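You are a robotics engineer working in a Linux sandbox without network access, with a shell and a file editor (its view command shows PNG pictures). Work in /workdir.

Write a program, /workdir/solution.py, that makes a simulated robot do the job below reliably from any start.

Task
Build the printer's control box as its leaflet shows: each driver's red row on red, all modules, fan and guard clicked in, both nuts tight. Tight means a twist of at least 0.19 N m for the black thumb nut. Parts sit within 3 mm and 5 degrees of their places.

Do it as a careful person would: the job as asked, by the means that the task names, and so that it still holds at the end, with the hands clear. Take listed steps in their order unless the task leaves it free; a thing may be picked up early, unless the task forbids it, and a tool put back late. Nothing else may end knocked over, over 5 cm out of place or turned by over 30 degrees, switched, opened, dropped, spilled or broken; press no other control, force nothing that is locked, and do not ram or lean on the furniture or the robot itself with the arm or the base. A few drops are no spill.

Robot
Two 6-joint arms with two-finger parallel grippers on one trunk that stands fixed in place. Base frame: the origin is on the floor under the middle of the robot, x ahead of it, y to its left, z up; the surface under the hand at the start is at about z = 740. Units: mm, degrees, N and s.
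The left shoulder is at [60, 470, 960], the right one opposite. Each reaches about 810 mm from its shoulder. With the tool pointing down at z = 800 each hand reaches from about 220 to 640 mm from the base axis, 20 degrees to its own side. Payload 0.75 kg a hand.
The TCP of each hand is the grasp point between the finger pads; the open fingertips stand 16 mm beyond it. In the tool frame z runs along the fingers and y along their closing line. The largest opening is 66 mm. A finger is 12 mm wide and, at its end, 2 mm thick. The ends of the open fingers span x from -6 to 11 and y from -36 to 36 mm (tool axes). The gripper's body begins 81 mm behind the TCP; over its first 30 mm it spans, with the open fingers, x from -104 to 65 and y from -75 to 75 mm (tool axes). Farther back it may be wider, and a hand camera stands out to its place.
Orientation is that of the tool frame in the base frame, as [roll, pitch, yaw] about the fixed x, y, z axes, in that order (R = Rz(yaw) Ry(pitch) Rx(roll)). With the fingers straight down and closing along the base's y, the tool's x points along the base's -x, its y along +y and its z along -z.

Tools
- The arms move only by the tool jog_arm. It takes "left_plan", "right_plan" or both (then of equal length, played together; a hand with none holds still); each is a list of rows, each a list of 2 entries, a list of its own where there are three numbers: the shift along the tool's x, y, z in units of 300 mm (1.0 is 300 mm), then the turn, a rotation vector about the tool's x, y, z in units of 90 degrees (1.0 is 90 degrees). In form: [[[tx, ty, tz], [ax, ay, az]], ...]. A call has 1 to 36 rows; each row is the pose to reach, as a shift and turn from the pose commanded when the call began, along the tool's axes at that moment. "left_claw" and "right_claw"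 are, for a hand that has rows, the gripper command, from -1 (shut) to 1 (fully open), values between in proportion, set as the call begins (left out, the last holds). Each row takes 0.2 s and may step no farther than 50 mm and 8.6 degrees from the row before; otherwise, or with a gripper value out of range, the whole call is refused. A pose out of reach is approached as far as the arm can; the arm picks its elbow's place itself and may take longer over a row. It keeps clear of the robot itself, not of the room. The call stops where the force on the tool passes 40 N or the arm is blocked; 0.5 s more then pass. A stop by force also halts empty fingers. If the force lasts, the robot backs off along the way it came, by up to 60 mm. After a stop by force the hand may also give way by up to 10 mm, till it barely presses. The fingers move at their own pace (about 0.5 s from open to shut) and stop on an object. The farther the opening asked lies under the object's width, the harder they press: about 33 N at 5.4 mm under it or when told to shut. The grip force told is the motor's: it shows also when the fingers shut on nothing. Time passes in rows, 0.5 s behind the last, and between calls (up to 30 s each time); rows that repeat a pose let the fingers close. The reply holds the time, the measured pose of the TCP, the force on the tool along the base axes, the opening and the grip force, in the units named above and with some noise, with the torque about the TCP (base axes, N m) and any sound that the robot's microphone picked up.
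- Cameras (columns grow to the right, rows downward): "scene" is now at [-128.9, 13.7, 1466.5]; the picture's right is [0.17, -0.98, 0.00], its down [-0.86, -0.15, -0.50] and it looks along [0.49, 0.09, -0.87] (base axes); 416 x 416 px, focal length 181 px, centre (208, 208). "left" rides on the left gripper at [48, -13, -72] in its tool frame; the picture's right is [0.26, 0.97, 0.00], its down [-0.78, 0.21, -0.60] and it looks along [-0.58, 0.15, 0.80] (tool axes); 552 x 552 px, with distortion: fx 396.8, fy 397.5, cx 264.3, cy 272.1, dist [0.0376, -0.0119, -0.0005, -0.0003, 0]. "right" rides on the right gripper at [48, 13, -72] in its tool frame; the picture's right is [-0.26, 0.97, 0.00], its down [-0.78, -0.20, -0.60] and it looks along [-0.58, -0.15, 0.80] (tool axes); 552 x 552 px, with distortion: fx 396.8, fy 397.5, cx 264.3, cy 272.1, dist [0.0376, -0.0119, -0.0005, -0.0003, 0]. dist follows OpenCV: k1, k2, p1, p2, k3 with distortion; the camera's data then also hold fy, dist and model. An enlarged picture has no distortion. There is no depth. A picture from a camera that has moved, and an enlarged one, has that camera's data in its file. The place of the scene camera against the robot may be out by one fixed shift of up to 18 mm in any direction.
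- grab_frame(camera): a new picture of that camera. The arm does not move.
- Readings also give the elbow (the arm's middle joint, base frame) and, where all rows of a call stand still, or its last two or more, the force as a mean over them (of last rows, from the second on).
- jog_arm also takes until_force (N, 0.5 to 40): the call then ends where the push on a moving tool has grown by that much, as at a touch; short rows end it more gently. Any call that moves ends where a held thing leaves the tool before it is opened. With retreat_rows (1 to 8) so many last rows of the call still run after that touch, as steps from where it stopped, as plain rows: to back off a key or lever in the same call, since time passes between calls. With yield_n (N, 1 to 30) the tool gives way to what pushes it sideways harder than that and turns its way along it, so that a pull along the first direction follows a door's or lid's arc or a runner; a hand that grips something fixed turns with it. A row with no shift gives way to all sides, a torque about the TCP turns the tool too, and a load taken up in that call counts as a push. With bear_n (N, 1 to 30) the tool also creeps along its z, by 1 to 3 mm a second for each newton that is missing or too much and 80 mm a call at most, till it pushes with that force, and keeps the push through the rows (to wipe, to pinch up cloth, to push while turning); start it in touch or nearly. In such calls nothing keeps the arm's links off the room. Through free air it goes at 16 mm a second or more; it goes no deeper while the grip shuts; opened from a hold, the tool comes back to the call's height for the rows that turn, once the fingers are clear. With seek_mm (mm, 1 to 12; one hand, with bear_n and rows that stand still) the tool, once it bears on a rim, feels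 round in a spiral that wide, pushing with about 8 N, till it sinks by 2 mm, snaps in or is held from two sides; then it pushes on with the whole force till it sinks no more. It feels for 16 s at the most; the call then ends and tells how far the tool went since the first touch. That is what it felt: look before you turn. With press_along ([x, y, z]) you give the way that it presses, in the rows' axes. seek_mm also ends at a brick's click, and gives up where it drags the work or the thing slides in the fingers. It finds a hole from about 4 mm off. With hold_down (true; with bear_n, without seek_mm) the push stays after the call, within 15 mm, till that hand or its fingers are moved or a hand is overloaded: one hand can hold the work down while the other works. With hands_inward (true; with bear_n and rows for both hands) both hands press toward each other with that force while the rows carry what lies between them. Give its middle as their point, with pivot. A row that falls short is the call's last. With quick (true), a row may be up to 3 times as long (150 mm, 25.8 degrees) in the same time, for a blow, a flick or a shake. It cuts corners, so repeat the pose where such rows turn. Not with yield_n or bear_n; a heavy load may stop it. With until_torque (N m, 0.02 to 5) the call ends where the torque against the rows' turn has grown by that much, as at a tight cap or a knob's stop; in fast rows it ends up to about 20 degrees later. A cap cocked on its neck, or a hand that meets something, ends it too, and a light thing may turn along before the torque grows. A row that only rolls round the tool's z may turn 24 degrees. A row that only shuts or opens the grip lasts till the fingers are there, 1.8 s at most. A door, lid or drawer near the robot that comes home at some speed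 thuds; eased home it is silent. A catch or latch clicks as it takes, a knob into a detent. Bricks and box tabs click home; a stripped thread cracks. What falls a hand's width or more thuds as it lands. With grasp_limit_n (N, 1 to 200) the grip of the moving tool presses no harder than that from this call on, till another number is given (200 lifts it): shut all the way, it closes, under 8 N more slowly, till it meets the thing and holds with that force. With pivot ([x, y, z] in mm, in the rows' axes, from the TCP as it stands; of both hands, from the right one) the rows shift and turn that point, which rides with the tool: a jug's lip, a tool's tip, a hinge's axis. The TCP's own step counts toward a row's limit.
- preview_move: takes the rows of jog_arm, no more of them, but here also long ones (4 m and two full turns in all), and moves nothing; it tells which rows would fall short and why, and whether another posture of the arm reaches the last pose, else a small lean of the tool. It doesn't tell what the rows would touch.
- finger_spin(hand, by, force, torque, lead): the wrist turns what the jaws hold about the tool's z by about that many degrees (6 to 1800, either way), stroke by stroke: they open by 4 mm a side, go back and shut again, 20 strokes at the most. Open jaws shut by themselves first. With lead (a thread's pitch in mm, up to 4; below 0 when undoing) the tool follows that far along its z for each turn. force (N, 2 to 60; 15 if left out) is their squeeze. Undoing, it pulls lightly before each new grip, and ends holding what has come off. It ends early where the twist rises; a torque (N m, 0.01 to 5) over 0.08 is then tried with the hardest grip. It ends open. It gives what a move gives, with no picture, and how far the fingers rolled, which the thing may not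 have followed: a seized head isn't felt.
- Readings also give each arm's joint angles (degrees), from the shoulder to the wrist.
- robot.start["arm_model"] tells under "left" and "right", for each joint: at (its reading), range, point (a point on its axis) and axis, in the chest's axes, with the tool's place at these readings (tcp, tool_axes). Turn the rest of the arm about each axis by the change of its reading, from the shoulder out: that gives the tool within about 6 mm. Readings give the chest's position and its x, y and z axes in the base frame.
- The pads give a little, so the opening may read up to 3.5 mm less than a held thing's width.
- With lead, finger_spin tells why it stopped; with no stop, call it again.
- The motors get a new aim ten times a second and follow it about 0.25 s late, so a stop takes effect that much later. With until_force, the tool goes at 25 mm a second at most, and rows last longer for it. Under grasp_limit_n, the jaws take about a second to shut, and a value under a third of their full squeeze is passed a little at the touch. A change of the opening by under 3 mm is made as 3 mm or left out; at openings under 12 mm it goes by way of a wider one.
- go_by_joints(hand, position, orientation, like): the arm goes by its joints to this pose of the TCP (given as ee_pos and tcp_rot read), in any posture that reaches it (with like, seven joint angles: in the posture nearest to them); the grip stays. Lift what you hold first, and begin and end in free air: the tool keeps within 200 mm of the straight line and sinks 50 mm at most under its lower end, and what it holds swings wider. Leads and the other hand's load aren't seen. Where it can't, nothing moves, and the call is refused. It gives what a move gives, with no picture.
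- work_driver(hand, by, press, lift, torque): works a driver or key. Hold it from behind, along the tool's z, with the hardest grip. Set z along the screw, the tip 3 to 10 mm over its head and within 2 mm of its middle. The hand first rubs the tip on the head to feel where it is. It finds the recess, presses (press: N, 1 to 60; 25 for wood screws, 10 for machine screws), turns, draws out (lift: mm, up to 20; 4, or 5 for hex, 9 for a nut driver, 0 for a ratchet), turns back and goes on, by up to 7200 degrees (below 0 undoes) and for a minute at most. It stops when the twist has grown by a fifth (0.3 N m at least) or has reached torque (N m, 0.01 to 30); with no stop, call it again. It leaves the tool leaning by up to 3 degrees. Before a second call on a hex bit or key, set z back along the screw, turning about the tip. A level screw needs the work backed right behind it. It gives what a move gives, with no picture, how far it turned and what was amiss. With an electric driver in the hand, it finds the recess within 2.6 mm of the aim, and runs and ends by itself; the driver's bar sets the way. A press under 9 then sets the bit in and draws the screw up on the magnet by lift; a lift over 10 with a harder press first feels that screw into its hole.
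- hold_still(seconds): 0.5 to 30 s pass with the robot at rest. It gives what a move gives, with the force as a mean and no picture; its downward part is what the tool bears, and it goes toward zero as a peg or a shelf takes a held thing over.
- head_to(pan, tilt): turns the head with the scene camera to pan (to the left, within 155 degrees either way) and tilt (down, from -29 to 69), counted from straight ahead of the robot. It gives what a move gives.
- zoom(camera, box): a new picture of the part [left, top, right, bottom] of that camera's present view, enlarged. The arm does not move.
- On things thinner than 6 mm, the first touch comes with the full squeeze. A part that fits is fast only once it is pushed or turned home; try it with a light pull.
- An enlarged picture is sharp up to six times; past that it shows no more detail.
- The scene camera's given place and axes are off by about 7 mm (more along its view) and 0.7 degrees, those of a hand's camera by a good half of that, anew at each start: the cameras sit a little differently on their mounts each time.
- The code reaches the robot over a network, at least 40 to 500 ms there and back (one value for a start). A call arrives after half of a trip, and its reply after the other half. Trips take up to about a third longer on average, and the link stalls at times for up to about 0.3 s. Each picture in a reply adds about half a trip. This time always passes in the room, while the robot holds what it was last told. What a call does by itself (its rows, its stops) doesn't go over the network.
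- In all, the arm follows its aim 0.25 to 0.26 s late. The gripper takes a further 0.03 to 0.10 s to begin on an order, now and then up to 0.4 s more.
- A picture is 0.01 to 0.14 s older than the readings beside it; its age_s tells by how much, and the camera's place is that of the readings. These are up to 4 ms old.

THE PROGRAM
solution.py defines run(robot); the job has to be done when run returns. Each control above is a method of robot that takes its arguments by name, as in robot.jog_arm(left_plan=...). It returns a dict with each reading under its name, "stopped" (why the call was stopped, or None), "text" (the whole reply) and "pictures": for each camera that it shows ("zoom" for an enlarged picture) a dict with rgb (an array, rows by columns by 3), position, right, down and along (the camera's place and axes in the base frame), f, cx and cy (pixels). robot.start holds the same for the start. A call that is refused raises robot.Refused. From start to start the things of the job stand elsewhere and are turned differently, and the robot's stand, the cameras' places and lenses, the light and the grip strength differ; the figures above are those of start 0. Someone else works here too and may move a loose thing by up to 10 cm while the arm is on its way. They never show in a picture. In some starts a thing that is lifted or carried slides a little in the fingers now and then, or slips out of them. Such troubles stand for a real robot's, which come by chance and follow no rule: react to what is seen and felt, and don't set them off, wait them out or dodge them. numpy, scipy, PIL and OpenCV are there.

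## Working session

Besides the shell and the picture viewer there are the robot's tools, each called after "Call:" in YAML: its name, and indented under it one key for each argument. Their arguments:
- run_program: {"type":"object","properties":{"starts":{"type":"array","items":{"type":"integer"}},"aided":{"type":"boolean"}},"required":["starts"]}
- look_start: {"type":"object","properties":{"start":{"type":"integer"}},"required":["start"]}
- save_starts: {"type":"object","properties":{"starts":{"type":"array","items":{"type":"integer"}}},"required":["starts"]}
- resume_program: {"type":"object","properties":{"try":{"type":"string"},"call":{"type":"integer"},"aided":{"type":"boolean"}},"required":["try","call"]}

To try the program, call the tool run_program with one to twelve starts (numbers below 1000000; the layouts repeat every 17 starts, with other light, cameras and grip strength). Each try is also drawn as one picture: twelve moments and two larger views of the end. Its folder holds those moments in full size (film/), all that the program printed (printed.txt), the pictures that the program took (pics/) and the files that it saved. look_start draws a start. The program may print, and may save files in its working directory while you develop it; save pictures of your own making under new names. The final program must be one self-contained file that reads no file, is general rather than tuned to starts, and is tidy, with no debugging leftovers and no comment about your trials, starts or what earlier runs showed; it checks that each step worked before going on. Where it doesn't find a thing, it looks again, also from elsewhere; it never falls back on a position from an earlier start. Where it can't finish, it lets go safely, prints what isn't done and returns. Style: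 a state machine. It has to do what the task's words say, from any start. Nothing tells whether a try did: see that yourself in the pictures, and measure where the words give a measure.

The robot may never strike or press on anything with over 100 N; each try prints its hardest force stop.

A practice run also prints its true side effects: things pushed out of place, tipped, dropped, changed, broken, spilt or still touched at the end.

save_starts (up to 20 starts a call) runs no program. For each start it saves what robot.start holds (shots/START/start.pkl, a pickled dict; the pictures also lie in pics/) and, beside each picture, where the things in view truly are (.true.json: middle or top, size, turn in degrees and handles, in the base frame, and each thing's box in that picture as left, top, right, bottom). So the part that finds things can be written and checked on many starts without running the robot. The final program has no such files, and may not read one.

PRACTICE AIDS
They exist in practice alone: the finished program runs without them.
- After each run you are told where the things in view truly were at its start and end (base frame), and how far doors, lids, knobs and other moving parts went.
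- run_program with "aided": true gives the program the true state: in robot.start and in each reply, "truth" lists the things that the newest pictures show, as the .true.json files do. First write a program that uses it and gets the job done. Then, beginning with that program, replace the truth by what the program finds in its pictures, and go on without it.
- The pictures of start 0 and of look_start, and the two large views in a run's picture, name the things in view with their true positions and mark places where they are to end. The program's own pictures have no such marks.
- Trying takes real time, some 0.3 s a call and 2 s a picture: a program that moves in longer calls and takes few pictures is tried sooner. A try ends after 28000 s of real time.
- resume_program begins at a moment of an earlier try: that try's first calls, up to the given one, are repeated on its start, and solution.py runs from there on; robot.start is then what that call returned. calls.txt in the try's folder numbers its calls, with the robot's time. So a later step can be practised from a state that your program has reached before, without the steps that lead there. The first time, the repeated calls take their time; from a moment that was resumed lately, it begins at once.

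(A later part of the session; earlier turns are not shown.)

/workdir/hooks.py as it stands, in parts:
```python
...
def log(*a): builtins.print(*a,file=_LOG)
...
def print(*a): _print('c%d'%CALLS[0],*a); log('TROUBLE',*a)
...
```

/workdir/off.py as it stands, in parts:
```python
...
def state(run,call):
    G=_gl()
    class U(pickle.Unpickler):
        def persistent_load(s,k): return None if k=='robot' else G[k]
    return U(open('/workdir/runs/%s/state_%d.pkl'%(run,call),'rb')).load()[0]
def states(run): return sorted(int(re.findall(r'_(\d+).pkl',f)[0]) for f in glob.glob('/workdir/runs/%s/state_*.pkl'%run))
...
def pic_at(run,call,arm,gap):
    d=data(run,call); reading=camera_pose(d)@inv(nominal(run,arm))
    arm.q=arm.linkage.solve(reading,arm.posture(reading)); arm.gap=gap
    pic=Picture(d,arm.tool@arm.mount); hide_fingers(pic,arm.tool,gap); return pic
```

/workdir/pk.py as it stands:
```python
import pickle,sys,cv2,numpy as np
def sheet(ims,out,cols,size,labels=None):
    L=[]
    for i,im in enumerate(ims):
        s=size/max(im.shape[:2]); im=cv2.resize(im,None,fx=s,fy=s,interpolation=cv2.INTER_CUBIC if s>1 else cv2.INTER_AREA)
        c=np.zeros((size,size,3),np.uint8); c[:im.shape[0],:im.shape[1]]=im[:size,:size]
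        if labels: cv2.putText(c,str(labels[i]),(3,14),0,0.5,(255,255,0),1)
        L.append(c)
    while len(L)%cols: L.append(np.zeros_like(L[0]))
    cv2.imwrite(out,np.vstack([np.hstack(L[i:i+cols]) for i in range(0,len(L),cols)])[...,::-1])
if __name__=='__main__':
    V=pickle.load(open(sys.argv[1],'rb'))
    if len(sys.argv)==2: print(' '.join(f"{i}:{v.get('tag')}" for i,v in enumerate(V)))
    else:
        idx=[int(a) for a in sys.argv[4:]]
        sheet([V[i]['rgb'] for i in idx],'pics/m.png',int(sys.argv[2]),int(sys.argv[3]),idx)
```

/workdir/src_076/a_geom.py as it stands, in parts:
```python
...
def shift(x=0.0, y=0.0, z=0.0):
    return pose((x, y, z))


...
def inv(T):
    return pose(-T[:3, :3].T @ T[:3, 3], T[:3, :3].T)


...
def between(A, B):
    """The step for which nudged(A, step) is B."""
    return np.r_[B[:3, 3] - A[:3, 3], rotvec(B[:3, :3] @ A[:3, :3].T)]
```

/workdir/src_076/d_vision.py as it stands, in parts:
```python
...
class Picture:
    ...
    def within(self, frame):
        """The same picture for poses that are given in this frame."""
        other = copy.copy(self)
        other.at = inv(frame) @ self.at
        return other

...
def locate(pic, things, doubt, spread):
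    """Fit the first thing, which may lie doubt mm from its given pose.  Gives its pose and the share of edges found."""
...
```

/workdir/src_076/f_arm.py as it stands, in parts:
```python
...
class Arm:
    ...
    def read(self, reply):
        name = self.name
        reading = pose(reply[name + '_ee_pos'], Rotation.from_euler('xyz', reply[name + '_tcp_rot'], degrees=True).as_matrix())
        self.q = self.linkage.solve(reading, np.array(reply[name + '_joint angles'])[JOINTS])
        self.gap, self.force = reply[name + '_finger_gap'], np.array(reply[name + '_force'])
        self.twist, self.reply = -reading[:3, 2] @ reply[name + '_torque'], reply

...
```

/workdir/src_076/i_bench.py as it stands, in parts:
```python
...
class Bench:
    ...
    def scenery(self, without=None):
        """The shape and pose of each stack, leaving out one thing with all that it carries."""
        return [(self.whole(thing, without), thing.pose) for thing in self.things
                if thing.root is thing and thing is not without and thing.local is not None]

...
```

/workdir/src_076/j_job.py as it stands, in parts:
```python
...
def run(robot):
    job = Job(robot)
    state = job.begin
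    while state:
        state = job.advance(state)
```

View /workdir/pics/m.png

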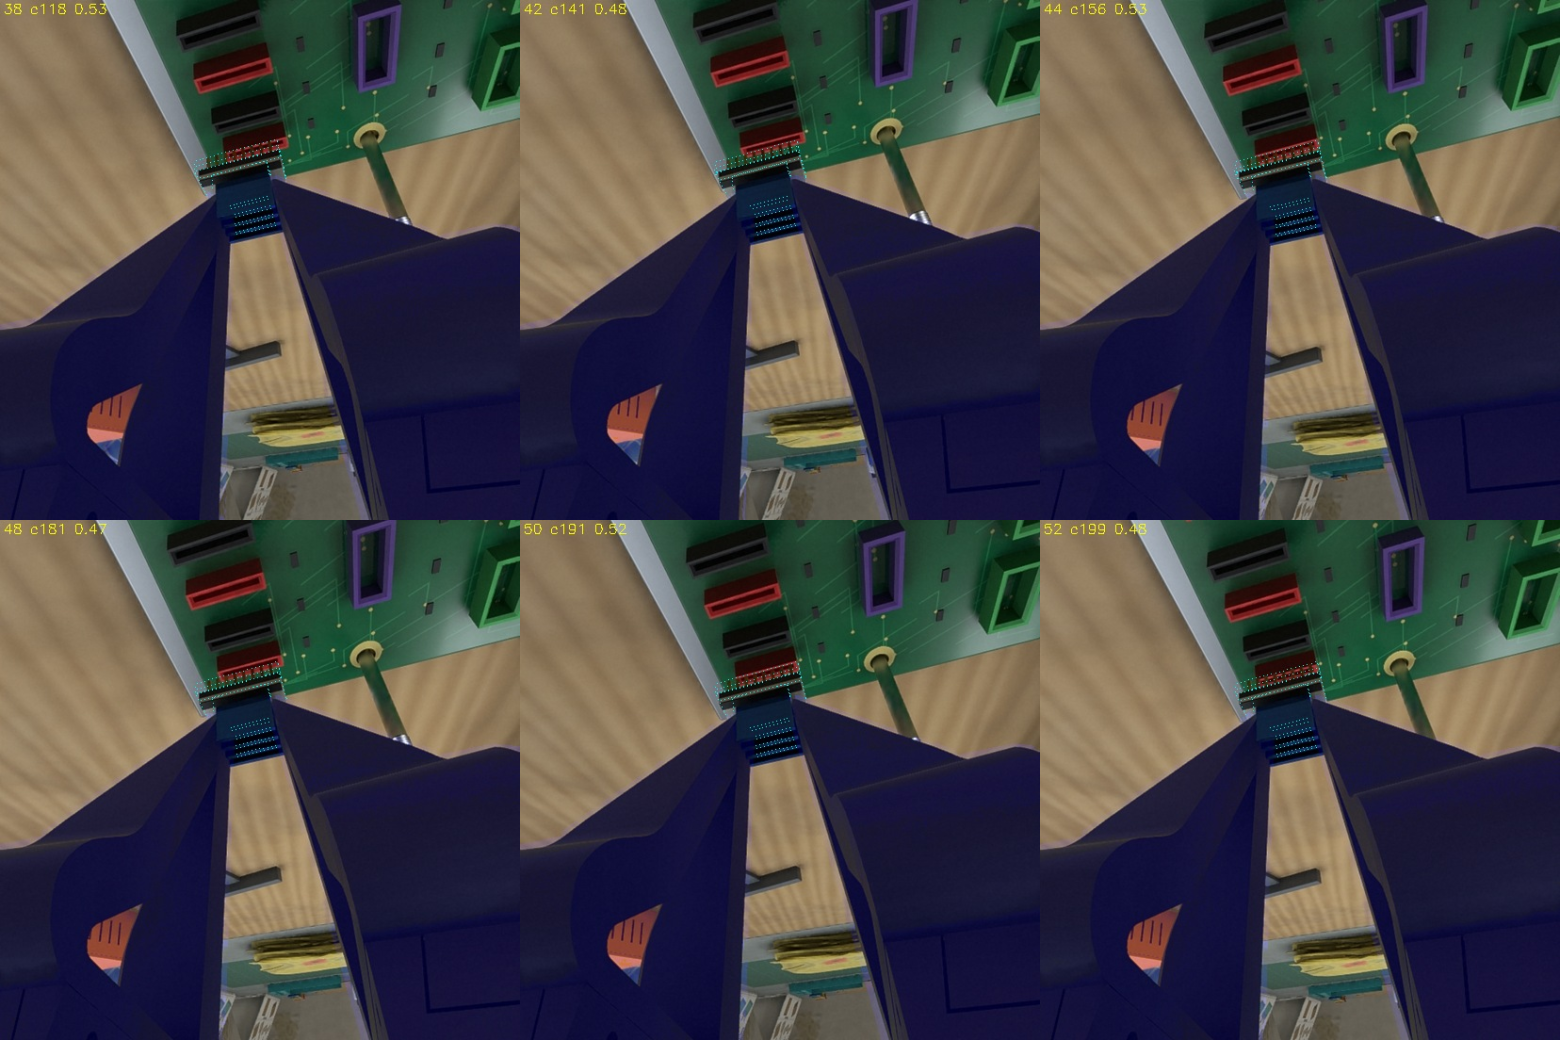

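```bash
cd /workdir && cat off.py; cat f4.py; cat src/d_vision.py
```

```text
from dev import *
import json,re,os
from PIL import Image
def _gl():
    G={'m%d'%k:m for k,m in enumerate(MODULES)}; G.update(DRIVER=DRIVER,TERMINAL=TERMINAL,SLEEVE=SLEEVE,NUT=NUT)
    for k,v in list(sys.modules['dev'].__dict__.items()):
        if isinstance(v,type): G['c'+k]=v
    return G
def state(run,call):
    G=_gl()
    class U(pickle.Unpickler):
        def persistent_load(s,k): return None if k=='robot' else G[k]
    return U(open('/workdir/runs/%s/state_%d.pkl'%(run,call),'rb')).load()[0]
def states(run): return sorted(int(re.findall(r'_(\d+).pkl',f)[0]) for f in glob.glob('/workdir/runs/%s/state_*.pkl'%run))
def data(run,call):
    calls=[int(l.split()[0]) for l in open('/workdir/runs/%s/calls.txt'%run) if l.strip().endswith('zoom')]
    files=sorted(glob.glob('/workdir/runs/%s/pics/*_zoom.json'%run),key=lambda f:int(os.path.basename(f).split('_')[0]))
    f=files[calls.index(call)-len(calls)]
    d=json.load(open(f)); d['rgb']=np.array(Image.open(f[:-4]+'png').convert('RGB')); return d
def nominal(run,arm): return inv(arm.linkage.tool)@camera_pose(json.load(open('/workdir/runs/%s/pics/000_%s.json'%(run,arm.name))))
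def pic_at(run,call,arm,gap):
    d=data(run,call); reading=camera_pose(d)@inv(nominal(run,arm))
    arm.q=arm.linkage.solve(reading,arm.posture(reading)); arm.gap=gap
    pic=Picture(d,arm.tool@arm.mount); hide_fingers(pic,arm.tool,gap); return pic
from off import *
import collections,multiprocessing as mp
def one(run):
    out=[]; done=set()
    zooms=[int(l.split()[0]) for l in open('runs/%s/calls.txt'%run) if l.strip().endswith('zoom')]
    for c in states(run):
        j=state(run,c)
        if j._next!='offer' or (j.part.name,j.place is j.part.place) in done or j.part.base is not j.arm or '113' in run and c>478: continue
        done.add((j.part.name,j.place is j.part.place))
        p,a=j.part,j.arm; old=p.local.copy(); g=a.gap
        cs=[z for z in zooms if c-2<=z<=c+2]
        p.gripped=p.local=inv(j.grip); p.likeness=.52; sh=[]
        for z in cs:
            pic=pic_at(run,z,a,g); ok=j.look_in_hand(pic,p); sh.append(p.likeness if ok else 0)
        out.append((run[-3:],c,p.name,sh,between(inv(j.grip),p.local),between(old,p.local)))
    return out
if __name__=='__main__':
    R=sum(mp.Pool(4).map(one,[r for r in sorted(os.listdir('runs')) if r.startswith('062')]),[])
    G=collections.defaultdict(list)
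    for r in R: G[r[2].split()[-1] if 'driver' not in r[2] else 'driver'].append(r)
    for k,v in G.items():
        D=np.array([r[4] for r in v]); print(k,len(v),'share',np.sort([min(r[3]) for r in v])[[0,1,len(v)//2]],'mean',D.mean(0),'sd',D.std(0))
    for r in R:
        if min(r[3])<.36 or norm(r[5]/(1.5,1,1.5,3,3,3))>1: print(r[:3],np.array(r[3]),r[4],'vs old',r[5])


# ---------------------------------------------------------------- fitting models to pictures

TONES = np.array([[0.33, 0.33, 0.33], [0.7, -0.7, 0.0], [-0.35, -0.35, 0.7]], 'f4').T


class Picture:
    """A picture without distortion, from a camera at the pose `at`."""

    def __init__(self, data, at):
        self.f, self.centre, self.at = data['f'], np.array([data['cx'], data['cy']]) - 0.5, at
        self.rgb = data['rgb']
        self.size = self.rgb.shape[0]
        self.tones = self.rgb.astype('f4') @ TONES
        self.clear = np.ones(self.rgb.shape[:2], np.uint8)
        self.reliefs = {}

    def within(self, frame):
        """The same picture for poses that are given in this frame."""
        other = copy.copy(self)
        other.at = inv(frame) @ self.at
        return other

    def project(self, T, points):
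        X = apply(inv(self.at) @ T, points)
        return X[:, :2] / np.maximum(X[:, 2:], 1.0) * self.f + self.centre

    def rays(self, pixels):
        return np.c_[(pixels - self.centre) / self.f, np.ones(len(pixels))] @ self.at[:3, :3].T

    def shows(self, pixels, margin=3):
        inside = ((pixels > margin) & (pixels < self.size - 1 - margin)).all(1)
        cell = np.clip(pixels, 0, self.size - 1).astype(int)
        return inside & (self.clear[cell[:, 1], cell[:, 0]] > 0)

    def trace(self, things, pixels):
        """Depth, colour and index of the thing (a shape with its pose) that each pixel should show."""
        rays = self.rays(pixels)
        depth, colour = np.full(len(rays), np.inf), np.tile(np.array(WOOD, float), (len(rays), 1))
        index = np.full(len(rays), -1)
        for k, (shape, T) in enumerate(things):
            d, c = shape.cast(apply(inv(T), self.at[:3, 3]), rays @ T[:3, :3])
            nearer = d < depth
            depth[nearer], colour[nearer], index[nearer] = d[nearer], c[nearer], k
        return depth, colour, index

    def motion(self, T, points):
        """How the points' pixels move with a step of T (see nudged): an N x 2 x 6 array."""
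        arm = points @ T[:3, :3].T
        X = (arm + T[:3, 3] - self.at[:3, 3]) @ self.at[:3, :3]
        lens = np.zeros((len(X), 2, 3))
        lens[:, 0, 0] = lens[:, 1, 1] = 1
        lens[:, :, 2] = -X[:, :2] / X[:, 2:]
        lens = lens @ self.at[:3, :3].T * (self.f / X[:, 2])[:, None, None]
        return np.concatenate([lens, np.cross(arm[:, None], lens) * np.pi / 180], axis=2)

    def outline(self, shape, T):
        """The box (left, top, right, bottom) that holds the shape's image."""
        pixels = self.project(T, shape.corners().reshape(-1, 3))
        return np.r_[pixels.min(0), pixels.max(0)]

    def hide(self, T, points, margin):
        """Leave out the convex patch that the points span, and margin pixels round it."""
        hull = cv2.convexHull(np.clip(self.project(T, points), -20000, 20000).astype(np.int32))
        cv2.fillConvexPoly(self.clear, hull, 0)
        cv2.polylines(self.clear, [hull], True, 0, 2 * int(margin) + 1)
        self.reliefs = {}

    def relief(self, factor, width):
        if (factor, width) not in self.reliefs:
            size = self.size // factor
            crop = slice(0, size * factor)
            tones = cv2.resize(self.tones[crop, crop], (size, size), interpolation=cv2.INTER_AREA)
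            clear = cv2.resize(self.clear[crop, crop] * 255, (size, size), interpolation=cv2.INTER_AREA) > 250
            self.reliefs[factor, width] = relief(tones, clear, width)
        return self.reliefs[factor, width]


def relief(tones, clear, width):
    """Local contrast, levelled so that no bright spot outweighs the rest."""
    weight = clear.astype('f4')[..., None]
    tones = tones * weight

    def mean(sigma):
        return cv2.GaussianBlur(tones, (0, 0), sigma) / (cv2.GaussianBlur(weight, (0, 0), sigma)[..., None] + 1e-3)

    detail = (mean(0.8) - mean(width)) * weight
    return detail / np.sqrt((detail ** 2).sum(2, keepdims=True) + 12.0 ** 2)


def sketch(pic, things, factor, width, beyond=0):
    """The relief that the first thing should give in the shrunk picture, with its corner and 3-D points."""
    shape, T = things[0]
    size = pic.size // factor
    box = (pic.outline(shape, T) / factor + (-6, -6, 7, 7)).astype(int)
    left, top, right, bottom = np.clip(box, -beyond, size + beyond)
    if right - left < 14 or bottom - top < 14:
        return None
    rows, columns = np.mgrid[top:bottom, left:right]
    pixels = (np.c_[columns.ravel(), rows.ravel()] + 0.5) * factor - 0.5
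    depth, colour, index = pic.trace(things, pixels)
    own = (index == 0).reshape(rows.shape)
    if own.sum() < 30:
        return None
    points = apply(inv(T), pic.at[:3, 3] + pic.rays(pixels) * np.where(index == 0, depth, 0)[:, None])
    near = cv2.dilate(own.astype(np.uint8), np.ones((9, 9), np.uint8))
    tones = colour.astype('f4').reshape(*rows.shape, 3) @ TONES
    return relief(tones, np.ones_like(own), width) * near[..., None], np.array([left, top]), points.reshape(*rows.shape, 3), own


def solve_points(pic, T, points, pixels, prior, noise):
    """The pose near the prior (pose, spreads) that lays the points on the pixels."""
    for scale in (6, 3, 1.5, 1, 1):
        miss = pixels - pic.project(T, points)
        weight = 1 / (1 + (miss ** 2).sum(1) / (scale * noise) ** 2) / noise ** 2
        J = pic.motion(T, points)
        stiffness = np.diag(1 / np.asarray(prior[1], float) ** 2)
        T = nudged(T, np.linalg.solve(np.einsum('nki,n,nkj->ij', J, weight, J) + stiffness,
                                      np.einsum('nki,n,nk->i', J, weight, miss) + stiffness @ between(T, prior[0])))
    return T


def slide_match(pic, things, spread, reach, turns=(0,), sizes=(1,), detail=100):
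    """Slide the first thing's sketch over the picture, by up to reach pixels.  Gives its pose and the likeness."""
    shape, T = things[0]
    box = pic.outline(shape, T)
    factor = int(np.clip(round(max(box[2:] - box[:2]) / detail), 1, 4))
    steps = int(min(reach, pic.size) / factor) + 1
    drawn = sketch(pic, things, factor, 4.0, min(steps, 40))
    if drawn is None:
        return T, 0.0
    pattern, corner, points, own = drawn
    seen = pic.relief(factor, 4.0)
    pad = steps + 41
    seen = cv2.copyMakeBorder(seen, pad, pad, pad, pad, cv2.BORDER_CONSTANT)
    height, width = own.shape
    left, top = corner + pad - steps
    window = seen[top:top + height + 2 * steps, left:left + width + 2 * steps]
    best = (-1.0, None)
    for turn in turns:
        for size in sizes:
            warp = cv2.getRotationMatrix2D((width / 2, height / 2), turn, size)
            warped = cv2.warpAffine(pattern, warp, (width, height))
            _, score, _, where = cv2.minMaxLoc(cv2.matchTemplate(window, warped, cv2.TM_CCORR))
            score /= np.sqrt((warped ** 2).sum() * (pattern ** 2).sum()) + 1e-6
            if score > best[0]:
                warp[:, 2] += corner + where - steps
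                best = (score, warp)
    rows, columns = np.nonzero(own)
    some = np.linspace(0, len(rows) - 1, 40).astype(int)
    pixels = (np.c_[columns[some], rows[some], np.ones(40)] @ best[1].T + 0.5) * factor - 0.5
    chosen = points[rows[some], columns[some]]
    start = nudged(T, np.r_[np.diff(pic.rays(np.array([pic.project(T, chosen).mean(0), pixels.mean(0)])), axis=0)[0]
                            * (inv(pic.at) @ T)[2, 3], 0, 0, 0])
    return solve_points(pic, start, chosen, pixels, (T, spread), 4.0 * factor), best[0]


def patch_match(pic, things, prior, factor, steps=5):
    """Refine the first thing's pose by sliding small patches of its sketch."""
    T = things[0][1]
    drawn = sketch(pic, things, factor, 3.0)
    if drawn is None:
        return T
    pattern, corner, points, own = drawn
    seen = cv2.copyMakeBorder(pic.relief(factor, 3.0), steps, steps, steps, steps, cv2.BORDER_CONSTANT)
    half = 10
    marks, pixels = [], []
    strength = cv2.cornerMinEigenVal(np.abs(pattern).sum(2) + pattern[..., 0] + pattern[..., 1], 9) * own
    for _ in range(60):
        _, peak, _, (column, row) = cv2.minMaxLoc(strength)
        if peak < 1e-3:
            break
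        cv2.circle(strength, (column, row), 8, 0, -1)
        top, left = max(row - half, 0), max(column - half, 0)
        patch = pattern[top:row + half + 1, left:column + half + 1]
        y, x = top + corner[1], left + corner[0]
        window = seen[y:y + patch.shape[0] + 2 * steps, x:x + patch.shape[1] + 2 * steps]
        _, score, _, where = cv2.minMaxLoc(cv2.matchTemplate(window, patch, cv2.TM_CCORR_NORMED))
        if score > 0.45:
            marks.append(points[row, column])
            pixels.append((corner + (column, row) + where - steps + 0.5) * factor - 0.5)
    if len(marks) < 4:
        return T
    return solve_points(pic, T, np.array(marks), np.array(pixels), prior, 0.8 * factor)


def visible_edges(pic, things, spacing):
    """The first thing's visible edge points, their normals in the picture, and the change of tone across them."""
    shape, T = things[0]
    points, ways = shape.edge_points(apply(inv(T), pic.at[:3, 3]), spacing / pic.f)
    pixels = pic.project(T, points)
    keep = np.nonzero(pic.shows(pixels))[0]
    depth = pic.trace(things, pixels[keep])[0]
    keep = keep[depth > apply(inv(pic.at) @ T, points[keep])[:, 2] - 0.15]
    across = unit(pic.project(T, points[keep] + 0.1 * ways[keep]) - pixels[keep])[:, ::-1] * (1, -1)
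    colour = pic.trace(things, np.vstack([pixels[keep] + 1.2 * across, pixels[keep] - 1.2 * across]))[1]
    change = (colour[:len(keep)] - colour[len(keep):]) @ TONES
    marked = np.linalg.norm(change, axis=1) > 12
    return points[keep[marked]], across[marked], unit(change[marked]), keep[marked]


def edge_profiles(pic, pixels, across, change, reach):
    """Along each normal, the peaks of the expected change of tone: their offsets and strengths (0 to 1)."""
    offsets = np.arange(-reach - 1.0, reach + 1.01, 0.5)
    line = pixels[:, None] + offsets[:, None] * across[:, None]
    tones = 0
    for side in (-1.5, 0, 1.5):
        where = (line + side * across[:, None, ::-1] * (1, -1)).astype('f4')
        tones = tones + cv2.remap(pic.tones, where, None, cv2.INTER_CUBIC, borderMode=cv2.BORDER_REPLICATE) / 3
    slope = (tones[:, 3:] - tones[:, :-3]) / 1.5
    rise = np.einsum('nkc,nc->nk', slope, change)
    size = np.linalg.norm(slope, axis=2) + 1e-6
    value = np.maximum(rise, 0) * np.sqrt(np.clip(rise / size, 0, 1))
    before, here, after = value[:, :-2], value[:, 1:-1], value[:, 2:]
    peak = (here > before) & (here >= after)
    where = offsets[1:-4] + 0.75 + 0.25 * (after - before) / np.maximum(2 * here - before - after, 1e-6) * peak
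    return where, peak * here ** 2 / (here ** 2 + 5.0 ** 2)


def nearest_peaks(where, strength, expected, width):
    pick = np.argmax(strength * np.exp(-0.5 * ((where - expected[:, None]) / width) ** 2), axis=1)
    rows = np.arange(len(pick))
    miss = where[rows, pick] - expected
    return miss, strength[rows, pick] / (1 + (miss / width) ** 2) ** 2


def edge_fit(pics, things, prior, reaches=(6, 3)):
    """Fit the first thing's edges.  Gives its pose, the share of edges found and the pose's stiffness."""
    shape, T = things[0]
    base = np.diag(1 / np.asarray(prior[1], float) ** 2)
    stiffness, share = base, 0.0
    for reach in reaches:
        rows = []
        for pic in pics:
            box = np.clip(pic.outline(shape, T), 0, pic.size)
            spacing = np.clip(max(box[2:] - box[:2]) / 50, 3, 8)
            points, across, change, _ = visible_edges(pic, [(shape, T)] + list(things[1:]), spacing)
            if len(points):
                rows.append((np.einsum('nk,nki->ni', across, pic.motion(T, points)),
                             *edge_profiles(pic, pic.project(T, points), across, change, reach)))
        if sum(len(row[0]) for row in rows) < 12:
            return T, 0.0, base
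        J, where, strength = (np.vstack(part) for part in zip(*rows))
        step, trust = np.zeros(6), min(1.0, 150 / len(J))
        for width in np.geomspace(0.6 * reach, 0.8, 6):
            miss, weight = nearest_peaks(where, strength, J @ step, width)
            stiffness = J.T @ (J * weight[:, None]) * trust + base
            step += np.linalg.solve(stiffness, J.T @ (weight * miss) * trust + base @ (between(T, prior[0]) - step))
        miss, weight = nearest_peaks(where, strength, J @ step, 1.5)
        T, share = nudged(T, step), weight.mean()
    return T, share, stiffness


def locate(pic, things, doubt, spread):
    """Fit the first thing, which may lie doubt mm from its given pose.  Gives its pose and the share of edges found."""
    shape, T = things[0]
    prior, others = (T, spread), list(things[1:])
    reach = doubt * pic.f / norm(T[:3, 3] - pic.at[:3, 3])
    if reach > 14:
        turn = min(2 * spread[5], 9)
        T, _ = slide_match(pic, things, spread, reach, (-turn, -turn / 2, 0, turn / 2, turn), (0.94, 1, 1.06))
    if reach > 5:
        box = np.clip(pic.outline(shape, T), 0, pic.size)
        factor = int(np.clip(max(box[2:] - box[:2]) / 130, 1, 3))
        for factor in (factor, max(factor - 1, 1 + (factor > 1))):
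            T = patch_match(pic, [(shape, T)] + others, prior, factor)
    return max((edge_fit([pic], [(variant, T)] + others, prior)[:2] for variant in shape.variants or [shape]), key=lambda fit: fit[1])
```

```bash
cd /workdir && grep -h -A2 '^-- lift driver' runs/076_start1*/log.txt | grep look_in_hand | cut -c1-110 | awk '{printf "%s\n",$0}' | sed 's/.*share//' | paste - - - - - | sed 's/moved//g; s/ 0\.[0-9]s//g' | awk '{print}' | cut -c1-260; ls runs/076_start135/ | head -30
```

```text
 0.81  [-1.07 -0.01 -0.2   0.04 -0.07 -0.26]	 0.84  [-0.24 -0.06  0.07  0.    0.17 -0.06]	 0.81  [-0.46 -0.02 -0.57 -0.02  0.12  0.15]	 0.79  [-0.51 -0.04 -0.18 -0.08  0.09  0.25]	 0.79  [-0.23 -0.03 -0.27 -0.01  0.01 -0.05]
 0.86  [-1.21  0.06 -0.83 -0.13 -0.24  0.25]	 0.84  [-0.   -0.02 -0.27 -0.07  0.08 -0.01]	 0.84  [-0.62  0.01 -0.39 -0.04  0.03 -0.14]	 0.83  [-0.41 -0.01 -0.17 -0.04  0.1   0.01]	 0.88  [ 0.25 -0.17 -0.39  0.04  1.18 -0.04]
 0.78  [-0.08 -0.08 -0.37 -0.05 -0.12 -0.15]	 0.81  [-0.86  0.02 -0.3  -0.11  0.06  0.15]	 0.79  [-1.35 -0.08 -0.25 -0.04  0.27 -0.08]	 0.77  [-0.05 -0.18 -0.78 -0.12  0.73  0.26]	 0.77  [-0.37 -0.06  0.08 -0.06  0.31 -0.09]
 0.82  [-0.41  0.   -0.72 -0.08 -0.04 -0.01]	 0.83  [-0.22 -0.05 -0.27 -0.08  0.18  0.25]	 0.81  [-0.65 -0.   -0.24 -0.07  0.06  0.01]	 0.80  [-0.48 -0.04 -0.24 -0.04  0.29 -0.03]	 0.82  [-0.54 -0.12 -0.06 -0.09  0.42 -0.08]
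 0.81  [-1.01 -0.   -0.13 -0.02 -0.15 -0.24]	 0.82  [-0.47  0.03 -0.39 -0.06  0.2   0.02]	 0.79  [-0.13  0.   -0.13  0.01  0.3   0.09]	 0.79  [-0.81 -0.05 -0.41  0.1   0.18 -0.67]	 0.77  [-0.78 -0.05 -0.43 -0.07  0.17  0.13]
 0.82  [ 0.35  0.06 -0.69 -0.12 -0.21  0.24]	 0.85  [-0.41  0.07 -0.42 -0.07 -0.29  0.14]	 0.88  [-0.4   0.02 -0.28 -0.07 -0.04  0.13]	 0.86  [-1.24 -0.02 -0.51 -0.13 -0.03  0.29]	 0.85  [-0.3  -0.03 -0.38 -0.03  0.21 -0.05]
 0.53  [ 1.36  0.05 -1.63 -0.03  0.04 -0.07]	 0.85  [-0.28 -0.05 -0.24 -0.11  0.32  0.31]	 0.84  [-0.17 -0.06 -0.34 -0.08  0.34  0.03]	 0.84  [-0.9  -0.07 -0.25 -0.09  0.17  0.12]	 0.83  [-1.16 -0.11 -0.12 -0.09  0.01  0.08]
 0.82  [ 0.36 -0.01 -0.36 -0.05 -0.03 -0.88]	 0.84  [-0.69  0.03 -0.69 -0.12 -0.02 -0.14]	 0.84  [-0.88 -0.02 -0.43 -0.03 -0.23  0.03]	 0.81  [-0.71 -0.07 -1.3  -0.03 -0.12 -0.03]	 0.81  [-0.32 -0.04 -0.3  -0.01 -0.14 -0.13]
 0.82  [-1.28  0.03 -0.93 -0.08  0.09  0.19]	 0.80  [ 0.09  0.04 -0.67  0.04  0.28 -0.13]	 0.77  [ 0.88 -0.05 -1.23 -0.08  0.35  0.24]	 0.76  [-0.25 -0.01 -0.5   0.03  0.12  0.09]	 0.77  [-0.07 -0.02 -0.42  0.01  0.13  0.09]
 0.81  [-0.14 -0.07 -0.42 -0.04  0.05 -0.29]	 0.81  [-0.41 -0.02 -1.54 -0.02  0.45  0.18]	 0.78  [ 1.17 -0.03 -0.54 -0.11  0.56  0.2 ]	 0.79  [-0.95 -0.12 -1.24 -0.04  0.71  0.08]	 0.77  [-0.23 -0.06 -0.38 -0.04  0.04 -0.08]
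 0.78  [ 0.06 -0.04 -0.41 -0.09  0.02  0.03]	 0.81  [-0.64 -0.08 -0.36  0.    0.14 -0.57]	 0.80  [-1.01 -0.06 -0.38  0.01  0.24 -0.09]	 0.78  [-0.61  0.26 -0.5  -0.34  0.17  1.11]	 0.76  [ 0.55 -0.06 -0.17 -0.08  0.29 -0.05]
 0.83  [ 0.12  0.01 -0.61 -0.15 -0.13  0.32]	 0.87  [-0.14  0.01 -0.39 -0.06 -0.12 -0.08]	 0.84  [ 0.06 -0.01 -0.54 -0.1   0.25  0.05]	 0.85  [ 0.07 -0.07 -0.56 -0.16  0.43  0.42]	 0.86  [-1.15 -0.15 -0.19 -0.06  0.06  0.05]
calls.txt
film
film.png
log.txt
pics
printed.txt
solution.py
state_1004.pkl
state_1019.pkl
state_1029.pkl
state_103.pkl
state_1033.pkl
state_104.pkl
state_1048.pkl
state_116.pkl
state_124.pkl
state_139.pkl
state_154.pkl
state_169.pkl
state_179.pkl
state_189.pkl
state_197.pkl
state_211.pkl
state_223.pkl
state_237.pkl
state_249.pkl
state_263.pkl
state_275.pkl
state_288.pkl
state_300.pkl
```

```bash
cd /workdir && cat dev.py; cat > f6.py <<'EOF'
from off import *
import collections,multiprocessing as mp
def one(run):
    out=[]
    L=open('runs/%s/log.txt'%run).read().split('\n')
    zooms=[int(l.split()[0]) for l in open('runs/%s/calls.txt'%run) if l.strip().endswith('zoom')]
    for c in states(run):
        j=state(run,c)
        if j._next!='offer' or j.part.base is not j.arm: continue
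        p,a=j.part,j.arm; g=a.gap
        cs=[z for z in zooms if c<z<=c+3][:1]
        for z in cs:
            pic=pic_at(run,z,a,g); tool=a.tool
            others=[(shape,inv(tool)@T) for shape,T in j.scenery(p)]
            pic=pic.within(tool)
            R=[]
            for dx,dz in ((0,0),(-1.5,0),(1.5,0),(0,-1.5),(0,1.5),(-3,0),(3,0)):
                T,s=locate(pic,[(p.shape,shift(dx,0,dz)@p.gripped)]+others,2,(1.0,.5,.8,.7,1.5,1))
                R.append((s,between(p.gripped,T)))
            k=int(np.argmax([r[0] for r in R]))
            out.append((run[-3:],z,p.name,R[0][0],R[0][1],k,R[k][0],R[k][1]))
    return out
if __name__=='__main__':
    R=sum(mp.Pool(2).map(one,[r for r in sorted(os.listdir('runs')) if r.startswith('076')]),[])
    pickle.dump(R,open('f6.pkl','wb'))
    for r in R:
        if r[6]>r[3]+0.04: print(r[0],r[1],r[2],'%.2f'%r[3],r[4].round(1),r[5],'%.2f'%r[6],r[7].round(1))
    print(len(R))
EOF
time python f6.py
```

```text
import pickle,glob,time,sys
for _f in sorted(glob.glob('/workdir/src/*.py')): exec(compile(open(_f).read(),_f,'exec'))
from pk import sheet
np.set_printoptions(precision=2,suppress=True,linewidth=170)
def rd(r,h): return pose(r[h+'_ee_pos'],Rotation.from_euler('xyz',r[h+'_tcp_rot'],degrees=True).as_matrix())
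def overlay(pic,things,scale=1,spacing=3,im=None,col=(0,255,255)):
    if im is None:
        im=pic.rgb.copy(); im[pic.clear==0]//=2; im[pic.clear==0,2]+=60
        im=cv2.resize(im,None,fx=scale,fy=scale,interpolation=cv2.INTER_CUBIC)
    P=visible_edges(pic,things,spacing)[0]
    for u in (pic.project(things[0][1],P)+.5)*scale-.5: im[int(round(u[1])),int(round(u[0]))]=col
    return im
134 287 heater relay 0.51 [ 0.1  0.2 -0.2  0.1 -0.3 -0.1] 4 0.57 [-0.8 -0.2  0.8  0.  -1.1  0. ]
135 118 driver 1 0.52 [ 0.2 -0.  -0.3  0.1  0.1 -0.1] 5 0.84 [-2.9 -0.1  0.4 -0.1 -0.3 -0. ]
135 126 driver 1 0.47 [ 0.1 -0.  -0.3  0.1 -0.2 -0.1] 5 0.84 [-2.9 -0.1  0.4 -0.1 -0.3 -0.2]
135 141 driver 1 0.48 [-0.4 -0.1  0.1  0.1 -1.1 -0.7] 3 0.83 [-3.1 -0.1 -0.1  0.1 -1.4 -0.6]
135 156 driver 1 0.51 [-0.2  0.1 -0.9 -0.1 -0.6 -0. ] 1 0.81 [-3.   0.  -0.3 -0.1  0.2 -0.1]
135 171 driver 1 0.46 [-0.7 -0.  -0.5  0.1 -0.9 -0.3] 5 0.83 [-3.5 -0.1 -0.4 -0.  -1.5 -0.2]
135 181 driver 1 0.47 [-0.7 -0.  -0.4  0.1 -1.  -0.4] 5 0.85 [-3.5 -0.1 -0.4 -0.  -1.6 -0.3]
135 191 driver 1 0.50 [-0.7 -0.  -0.4  0.1 -1.2 -0.4] 5 0.84 [-3.4 -0.1 -0.4 -0.  -1.4 -0.4]
135 199 driver 1 0.46 [-0.7 -0.  -0.3  0.1 -0.8 -0.4] 1 0.83 [-3.5 -0.1 -0.4  0.  -1.5 -0.4]
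135 991 fan guard 0.46 [-1.3 -0.1 -1.2  0.2 -6.6 -0.7] 3 0.73 [ -2.1   0.   -1.9  -0.2 -10.5  -0.3]
137 254 heater relay 0.45 [-0.4  0.1 -1.2 -0.   0.7  0.2] 3 0.49 [-0.2  0.3 -1.6  0.1 -0.   0. ]
138 512 left sleeve 0.86 [-0.8 -0.  -0.4  0.1 -1.  -0.2] 1 0.93 [-0.9 -0.  -0.5  0.1 -2.1 -0.4]
353
real	7m39.104s
user	15m0.266s
sys	0m8.254s
```

```bash
cd /workdir && awk '/^-- approach right sleeve/{p=1} /^-- approach hood/{p=0} p' runs/076_start135/log.txt | grep -v '^== ' | cut -c1-150 | grep -v ' slide ' | head -120
```

```text
-- approach right sleeve r tilt 30  
 c561 r move err [ 1.07 -0.17  3.66  0.05 -0.6  -0.17] F[-14. -10.   0.] gap 27.8/0
   v196 c562 look doubt 20 share 0.63 moved [-3.01 -2.37  2.55  0.09  0.28  1.3 ] 0.2s
 c563 r move err [ 0.13 -0.61  0.62 -0.34 -0.07 -0.03] F[-18. -14.   3.] gap 27.8/0
   v197 c564 look doubt 3 share 0.59 moved [ 1.02  0.39  1.98  0.03  0.23 -0.02] 0.1s
-- grasp right sleeve  
 c568 r rest  F[-2. -2. -2.] gap 11.8/33
-- lift right sleeve  
 c569 r move err [-0.27  1.01  0.12  0.09  0.05  0.2 ] F[ 3.  3. -7.] gap 11.8/33
   v198 c570 look_in_hand doubt 2 share 0.92 moved [-0.74 -0.19  2.04  0.25 -0.25 -0.29] 0.1s
-- carry right sleeve  
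 c571 r move err [ 0.12 -0.91 -1.66 -0.12  0.07  0.2 ] F[10.  8. -4.] gap 11.8/34
   v199 c572 look_in_hand doubt 2 share 0.70 moved [ 0.14  0.48  0.06 -0.46  0.07  0.54] 0.1s
   v200 c572 look_in_hand doubt 3 share 0.70 moved [ 0.14  0.5   0.06 -0.37  0.08  0.83] 0.1s
   v201 c572 look_in_hand doubt 3 share 0.25 moved [-2.03 -0.57  4.77 -0.27  2.55  0.68] 0.1s
   v202 c572 look_in_hand doubt 8 share 0.70 moved [ 0.15  0.5   0.05 -0.37  0.07  0.83] 0.2s
   v203 c572 look doubt 10 share 0.61 moved [ 0.03 -0.87  0.35  0.14 -0.37 -0.28] 0.2s
-- offer right sleeve  
 c573 r move err [ 0.03  0.03  2.04  0.28 -0.71  0.45] proud [-0.86 11.07 74.08] F[3. 3. 5.] gap 11.8/33
   v204 c574 look_in_hand doubt 2 share 0.76 moved [ 0.19  0.51  0.01 -0.5   0.08  0.58] 0.1s
 c578 r close_in miss [ 0.21 -0.34  0.09] askew [ 0.33 -0.65  0.37] proud [-0.35 -0.19 50.01] F[3. 1. 5.] gap 11.8/33
-- enter right sleeve  
 c579 r wiggle 3.5 proud [ 0.35 -1.4  46.1 ] F[1. 0. 4.] gap 11.8/33
   v205 c580 look_in_hand doubt 2 share 0.73 moved [-0.31 -0.15  0.57  0.04 -0.08 -0.04] 0.1s
-- lower right sleeve  
   v206 c585 look_in_hand doubt 2 share 0.40 moved [-0.22  0.42  0.24 -0.48 -0.43  0.55] 0.1s
   v207 c585 look_in_hand doubt 3 share 0.60 moved [-2.43 -0.26  2.29 -0.04 -1.71  0.09] 0.1s
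   v208 c585 look_in_hand doubt 3 share 0.29 moved [-1.94 -0.33  2.75 -0.21  1.05  0.48] 0.1s
   v209 c585 look_in_hand doubt 8 share 0.31 moved [-4.07 -0.29 -1.1   0.51 -1.54 -1.1 ] 0.2s
-- retry right sleeve  
-- back_off right sleeve  
 c586 r rest  proud [-5.28 -0.97 -0.81] F[ 2.  0. -1.] gap 11.8/33
 c587 r move err [-1.06  0.34 -1.13  0.31  0.23 -0.02] proud [-6.02 -1.7  67.33] F[-1. -1. -8.] gap 11.8/33
-- offer right sleeve  
 c588 r move err [ 0.44  0.44  0.41 -0.44  0.08 -0.13] proud [-0.6  10.77 72.38] F[3. 2. 5.] gap 11.8/34
   v210 c589 look_in_hand doubt 2 share 0.68 moved [ 0.24  0.07  0.11 -0.11  0.69  0.12] 0.1s
 c593 r close_in miss [-0.65  0.01  0.31] askew [-1.15 -0.08 -0.2 ] proud [ 0.04  0.65 49.78] F[3. 2. 5.] gap 11.8/33
-- enter right sleeve  
 c594 r wiggle 3.5 proud [-1.15  0.12 49.22] F[-1. -2.  6.] gap 11.8/34
 c595 r wiggle 3.5 proud [-1.99  0.44 49.15] F[-2. -1.  5.] gap 11.8/32
-- retry right sleeve  
-- back_off right sleeve  
 c596 r rest  proud [-2.55  0.19 49.18] F[ 3.  3. -0.] gap 11.8/32
 c597 r move err [-0.39 -0.26 -0.08  0.15 -0.13  0.05] proud [-2.44  0.   68.34] F[ 0. -1. -9.] gap 11.8/33
-- offer right sleeve  
 c598 r move err [-0.15  0.69  0.42  0.05 -0.26  0.11] proud [-1.18  9.41 72.45] F[2. 2. 6.] gap 11.8/33
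   v211 c599 look_in_hand doubt 2 share 0.68 moved [ 0.12  0.01  0.22 -0.07  0.6   0.08] 0.1s
 c603 r close_in miss [-0.6  -0.51 -0.14] askew [ 0.28 -0.08  0.07] proud [-0.38 -0.47 50.24] F[3. 2. 6.] gap 11.8/33
-- enter right sleeve  
 c604 r wiggle 3.5 proud [-0.31 -1.48 49.16] F[-3. -5.  5.] gap 11.8/33
 c605 r wiggle 3.5 proud [-0.69 -2.33 49.09] F[-3. -5.  6.] gap 11.8/33
-- retry right sleeve  
-- back_off right sleeve  
 c606 r rest  proud [-0.6  -3.21 49.41] F[ 2.  2. -1.] gap 11.8/33
 c607 r move err [-1.12 -0.05 -0.53 -0.17  0.34  0.13] proud [-0.54 -4.46 67.87] F[-0. -1. -9.] gap 11.8/33
-- offer right sleeve  
 c608 r move err [ 0.22  0.83  0.54  0.27 -0.35  0.09] proud [-0.49 12.15 72.59] F[2. 1. 5.] gap 11.8/33
   v212 c609 look_in_hand doubt 2 share 0.70 moved [ 0.21  0.03  0.07 -0.05  0.57  0.05] 0.1s
 c613 r close_in miss [-0.92 -0.17  0.12] askew [ 0.31 -0.47 -0.01] proud [ 0.82  2.16 49.97] F[3. 2. 4.] gap 11.8/33
-- enter right sleeve  
 c614 r wiggle 3.5 proud [ 0.97  0.86 49.28] F[-6. -7.  4.] gap 11.8/34
 c615 r wiggle 3.5 proud [ 0.61  0.53 49.21] F[-0. -1.  7.] gap 11.8/33
-- retry right sleeve  
-- back_off right sleeve  
 c616 r rest  proud [ 1.36 -0.99 49.22] F[-2. -1. -2.] gap 11.8/33
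 c617 r move err [-1.22 -0.44 -1.13 -0.26  0.32  0.23] proud [ 1.87 -2.36 67.26] F[-1. -1. -8.] gap 11.8/33
-- offer right sleeve  
 c618 r move err [ 0.04  0.55  1.95  0.15 -0.12 -0.35] proud [-3.03 10.27 74.  ] F[3. 0. 5.] gap 11.8/33
   v213 c619 look_in_hand doubt 2 share 0.71 moved [ 0.21  0.02  0.08 -0.04  0.57  0.04] 0.1s
 c623 r close_in miss [-0.12 -0.22  0.2 ] askew [ 0.12 -0.15 -0.31] proud [-2.09 -0.2  49.89] F[3. 2. 6.] gap 11.8/33
-- enter right sleeve  
 c624 r wiggle 3.5 proud [-2.65 -1.15 46.71] F[-4. -2.  1.] gap 11.8/33
   v214 c625 look_in_hand doubt 2 share 0.72 moved [ 0.86 -0.2  -0.67  0.33  0.66 -0.36] 0.1s
 c626 r wiggle 3.5 proud [-1.98 -0.81 44.04] F[-3. -3.  1.] gap 11.8/33
   v215 c627 look_in_hand doubt 2 share 0.71 moved [ 0.83 -0.21 -0.64  0.33  0.6  -0.36] 0.1s
-- lower right sleeve  
   v216 c632 look_in_hand doubt 2 share 0.43 moved [-0.14 -0.13  0.03  0.24 -0.45 -0.25] 0.2s
   v217 c632 look_in_hand doubt 3 share 0.44 moved [-1.34 -0.01  0.94 -0.04 -1.46  0.07] 0.1s
   v218 c632 look_in_hand doubt 3 share 0.23 moved [-1.26 -0.12  1.84  0.02 -1.21 -0.05] 0.1s
   v219 c632 look_in_hand doubt 8 share 0.43 moved [-1.3   0.    0.91 -0.05 -1.42  0.09] 0.2s
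-- release right sleeve  
 c634 r rest  proud [-3.19 -1.46 -0.71] F[-3. -5. -1.] gap 11.8/33
 c635 r claw 27.5 proud [-4.13 -1.76 -0.37] F[ 4.  4. -1.] gap 27.8/0
 c636 r move err [ 0.26 -0.04 -0.88  0.01  0.14  0.66] F[ 8. 10. -7.] gap 27.8/0
   v220 c637 look doubt 6 share 0.58 moved [-0.31 -0.17  0.61 -0.07 -0.49 -0.01] 0.2s
   v221 c637 seated doubt 2 share 0.56 moved [ 0.06 -0.03 -0.45  0.29 -0.52  0.  ] 0.0s
-- choose right sleeve  @1944s
 c638 r move err [-4.98  1.31  0.32  0.22  0.04 -0.74] F[-5.  4. -8.] gap 27.8/0
-- preview hood  
 c639 l move err [ 0.73  0.21  0.54  0.03  0.04 -0.2 ] F[-5. 16. -3.] gap 65.8/0
   v222 c640 look doubt 10 share 0.75 moved [-0.38  0.83  1.43 -0.07  0.01  0.29] 0.2s
```

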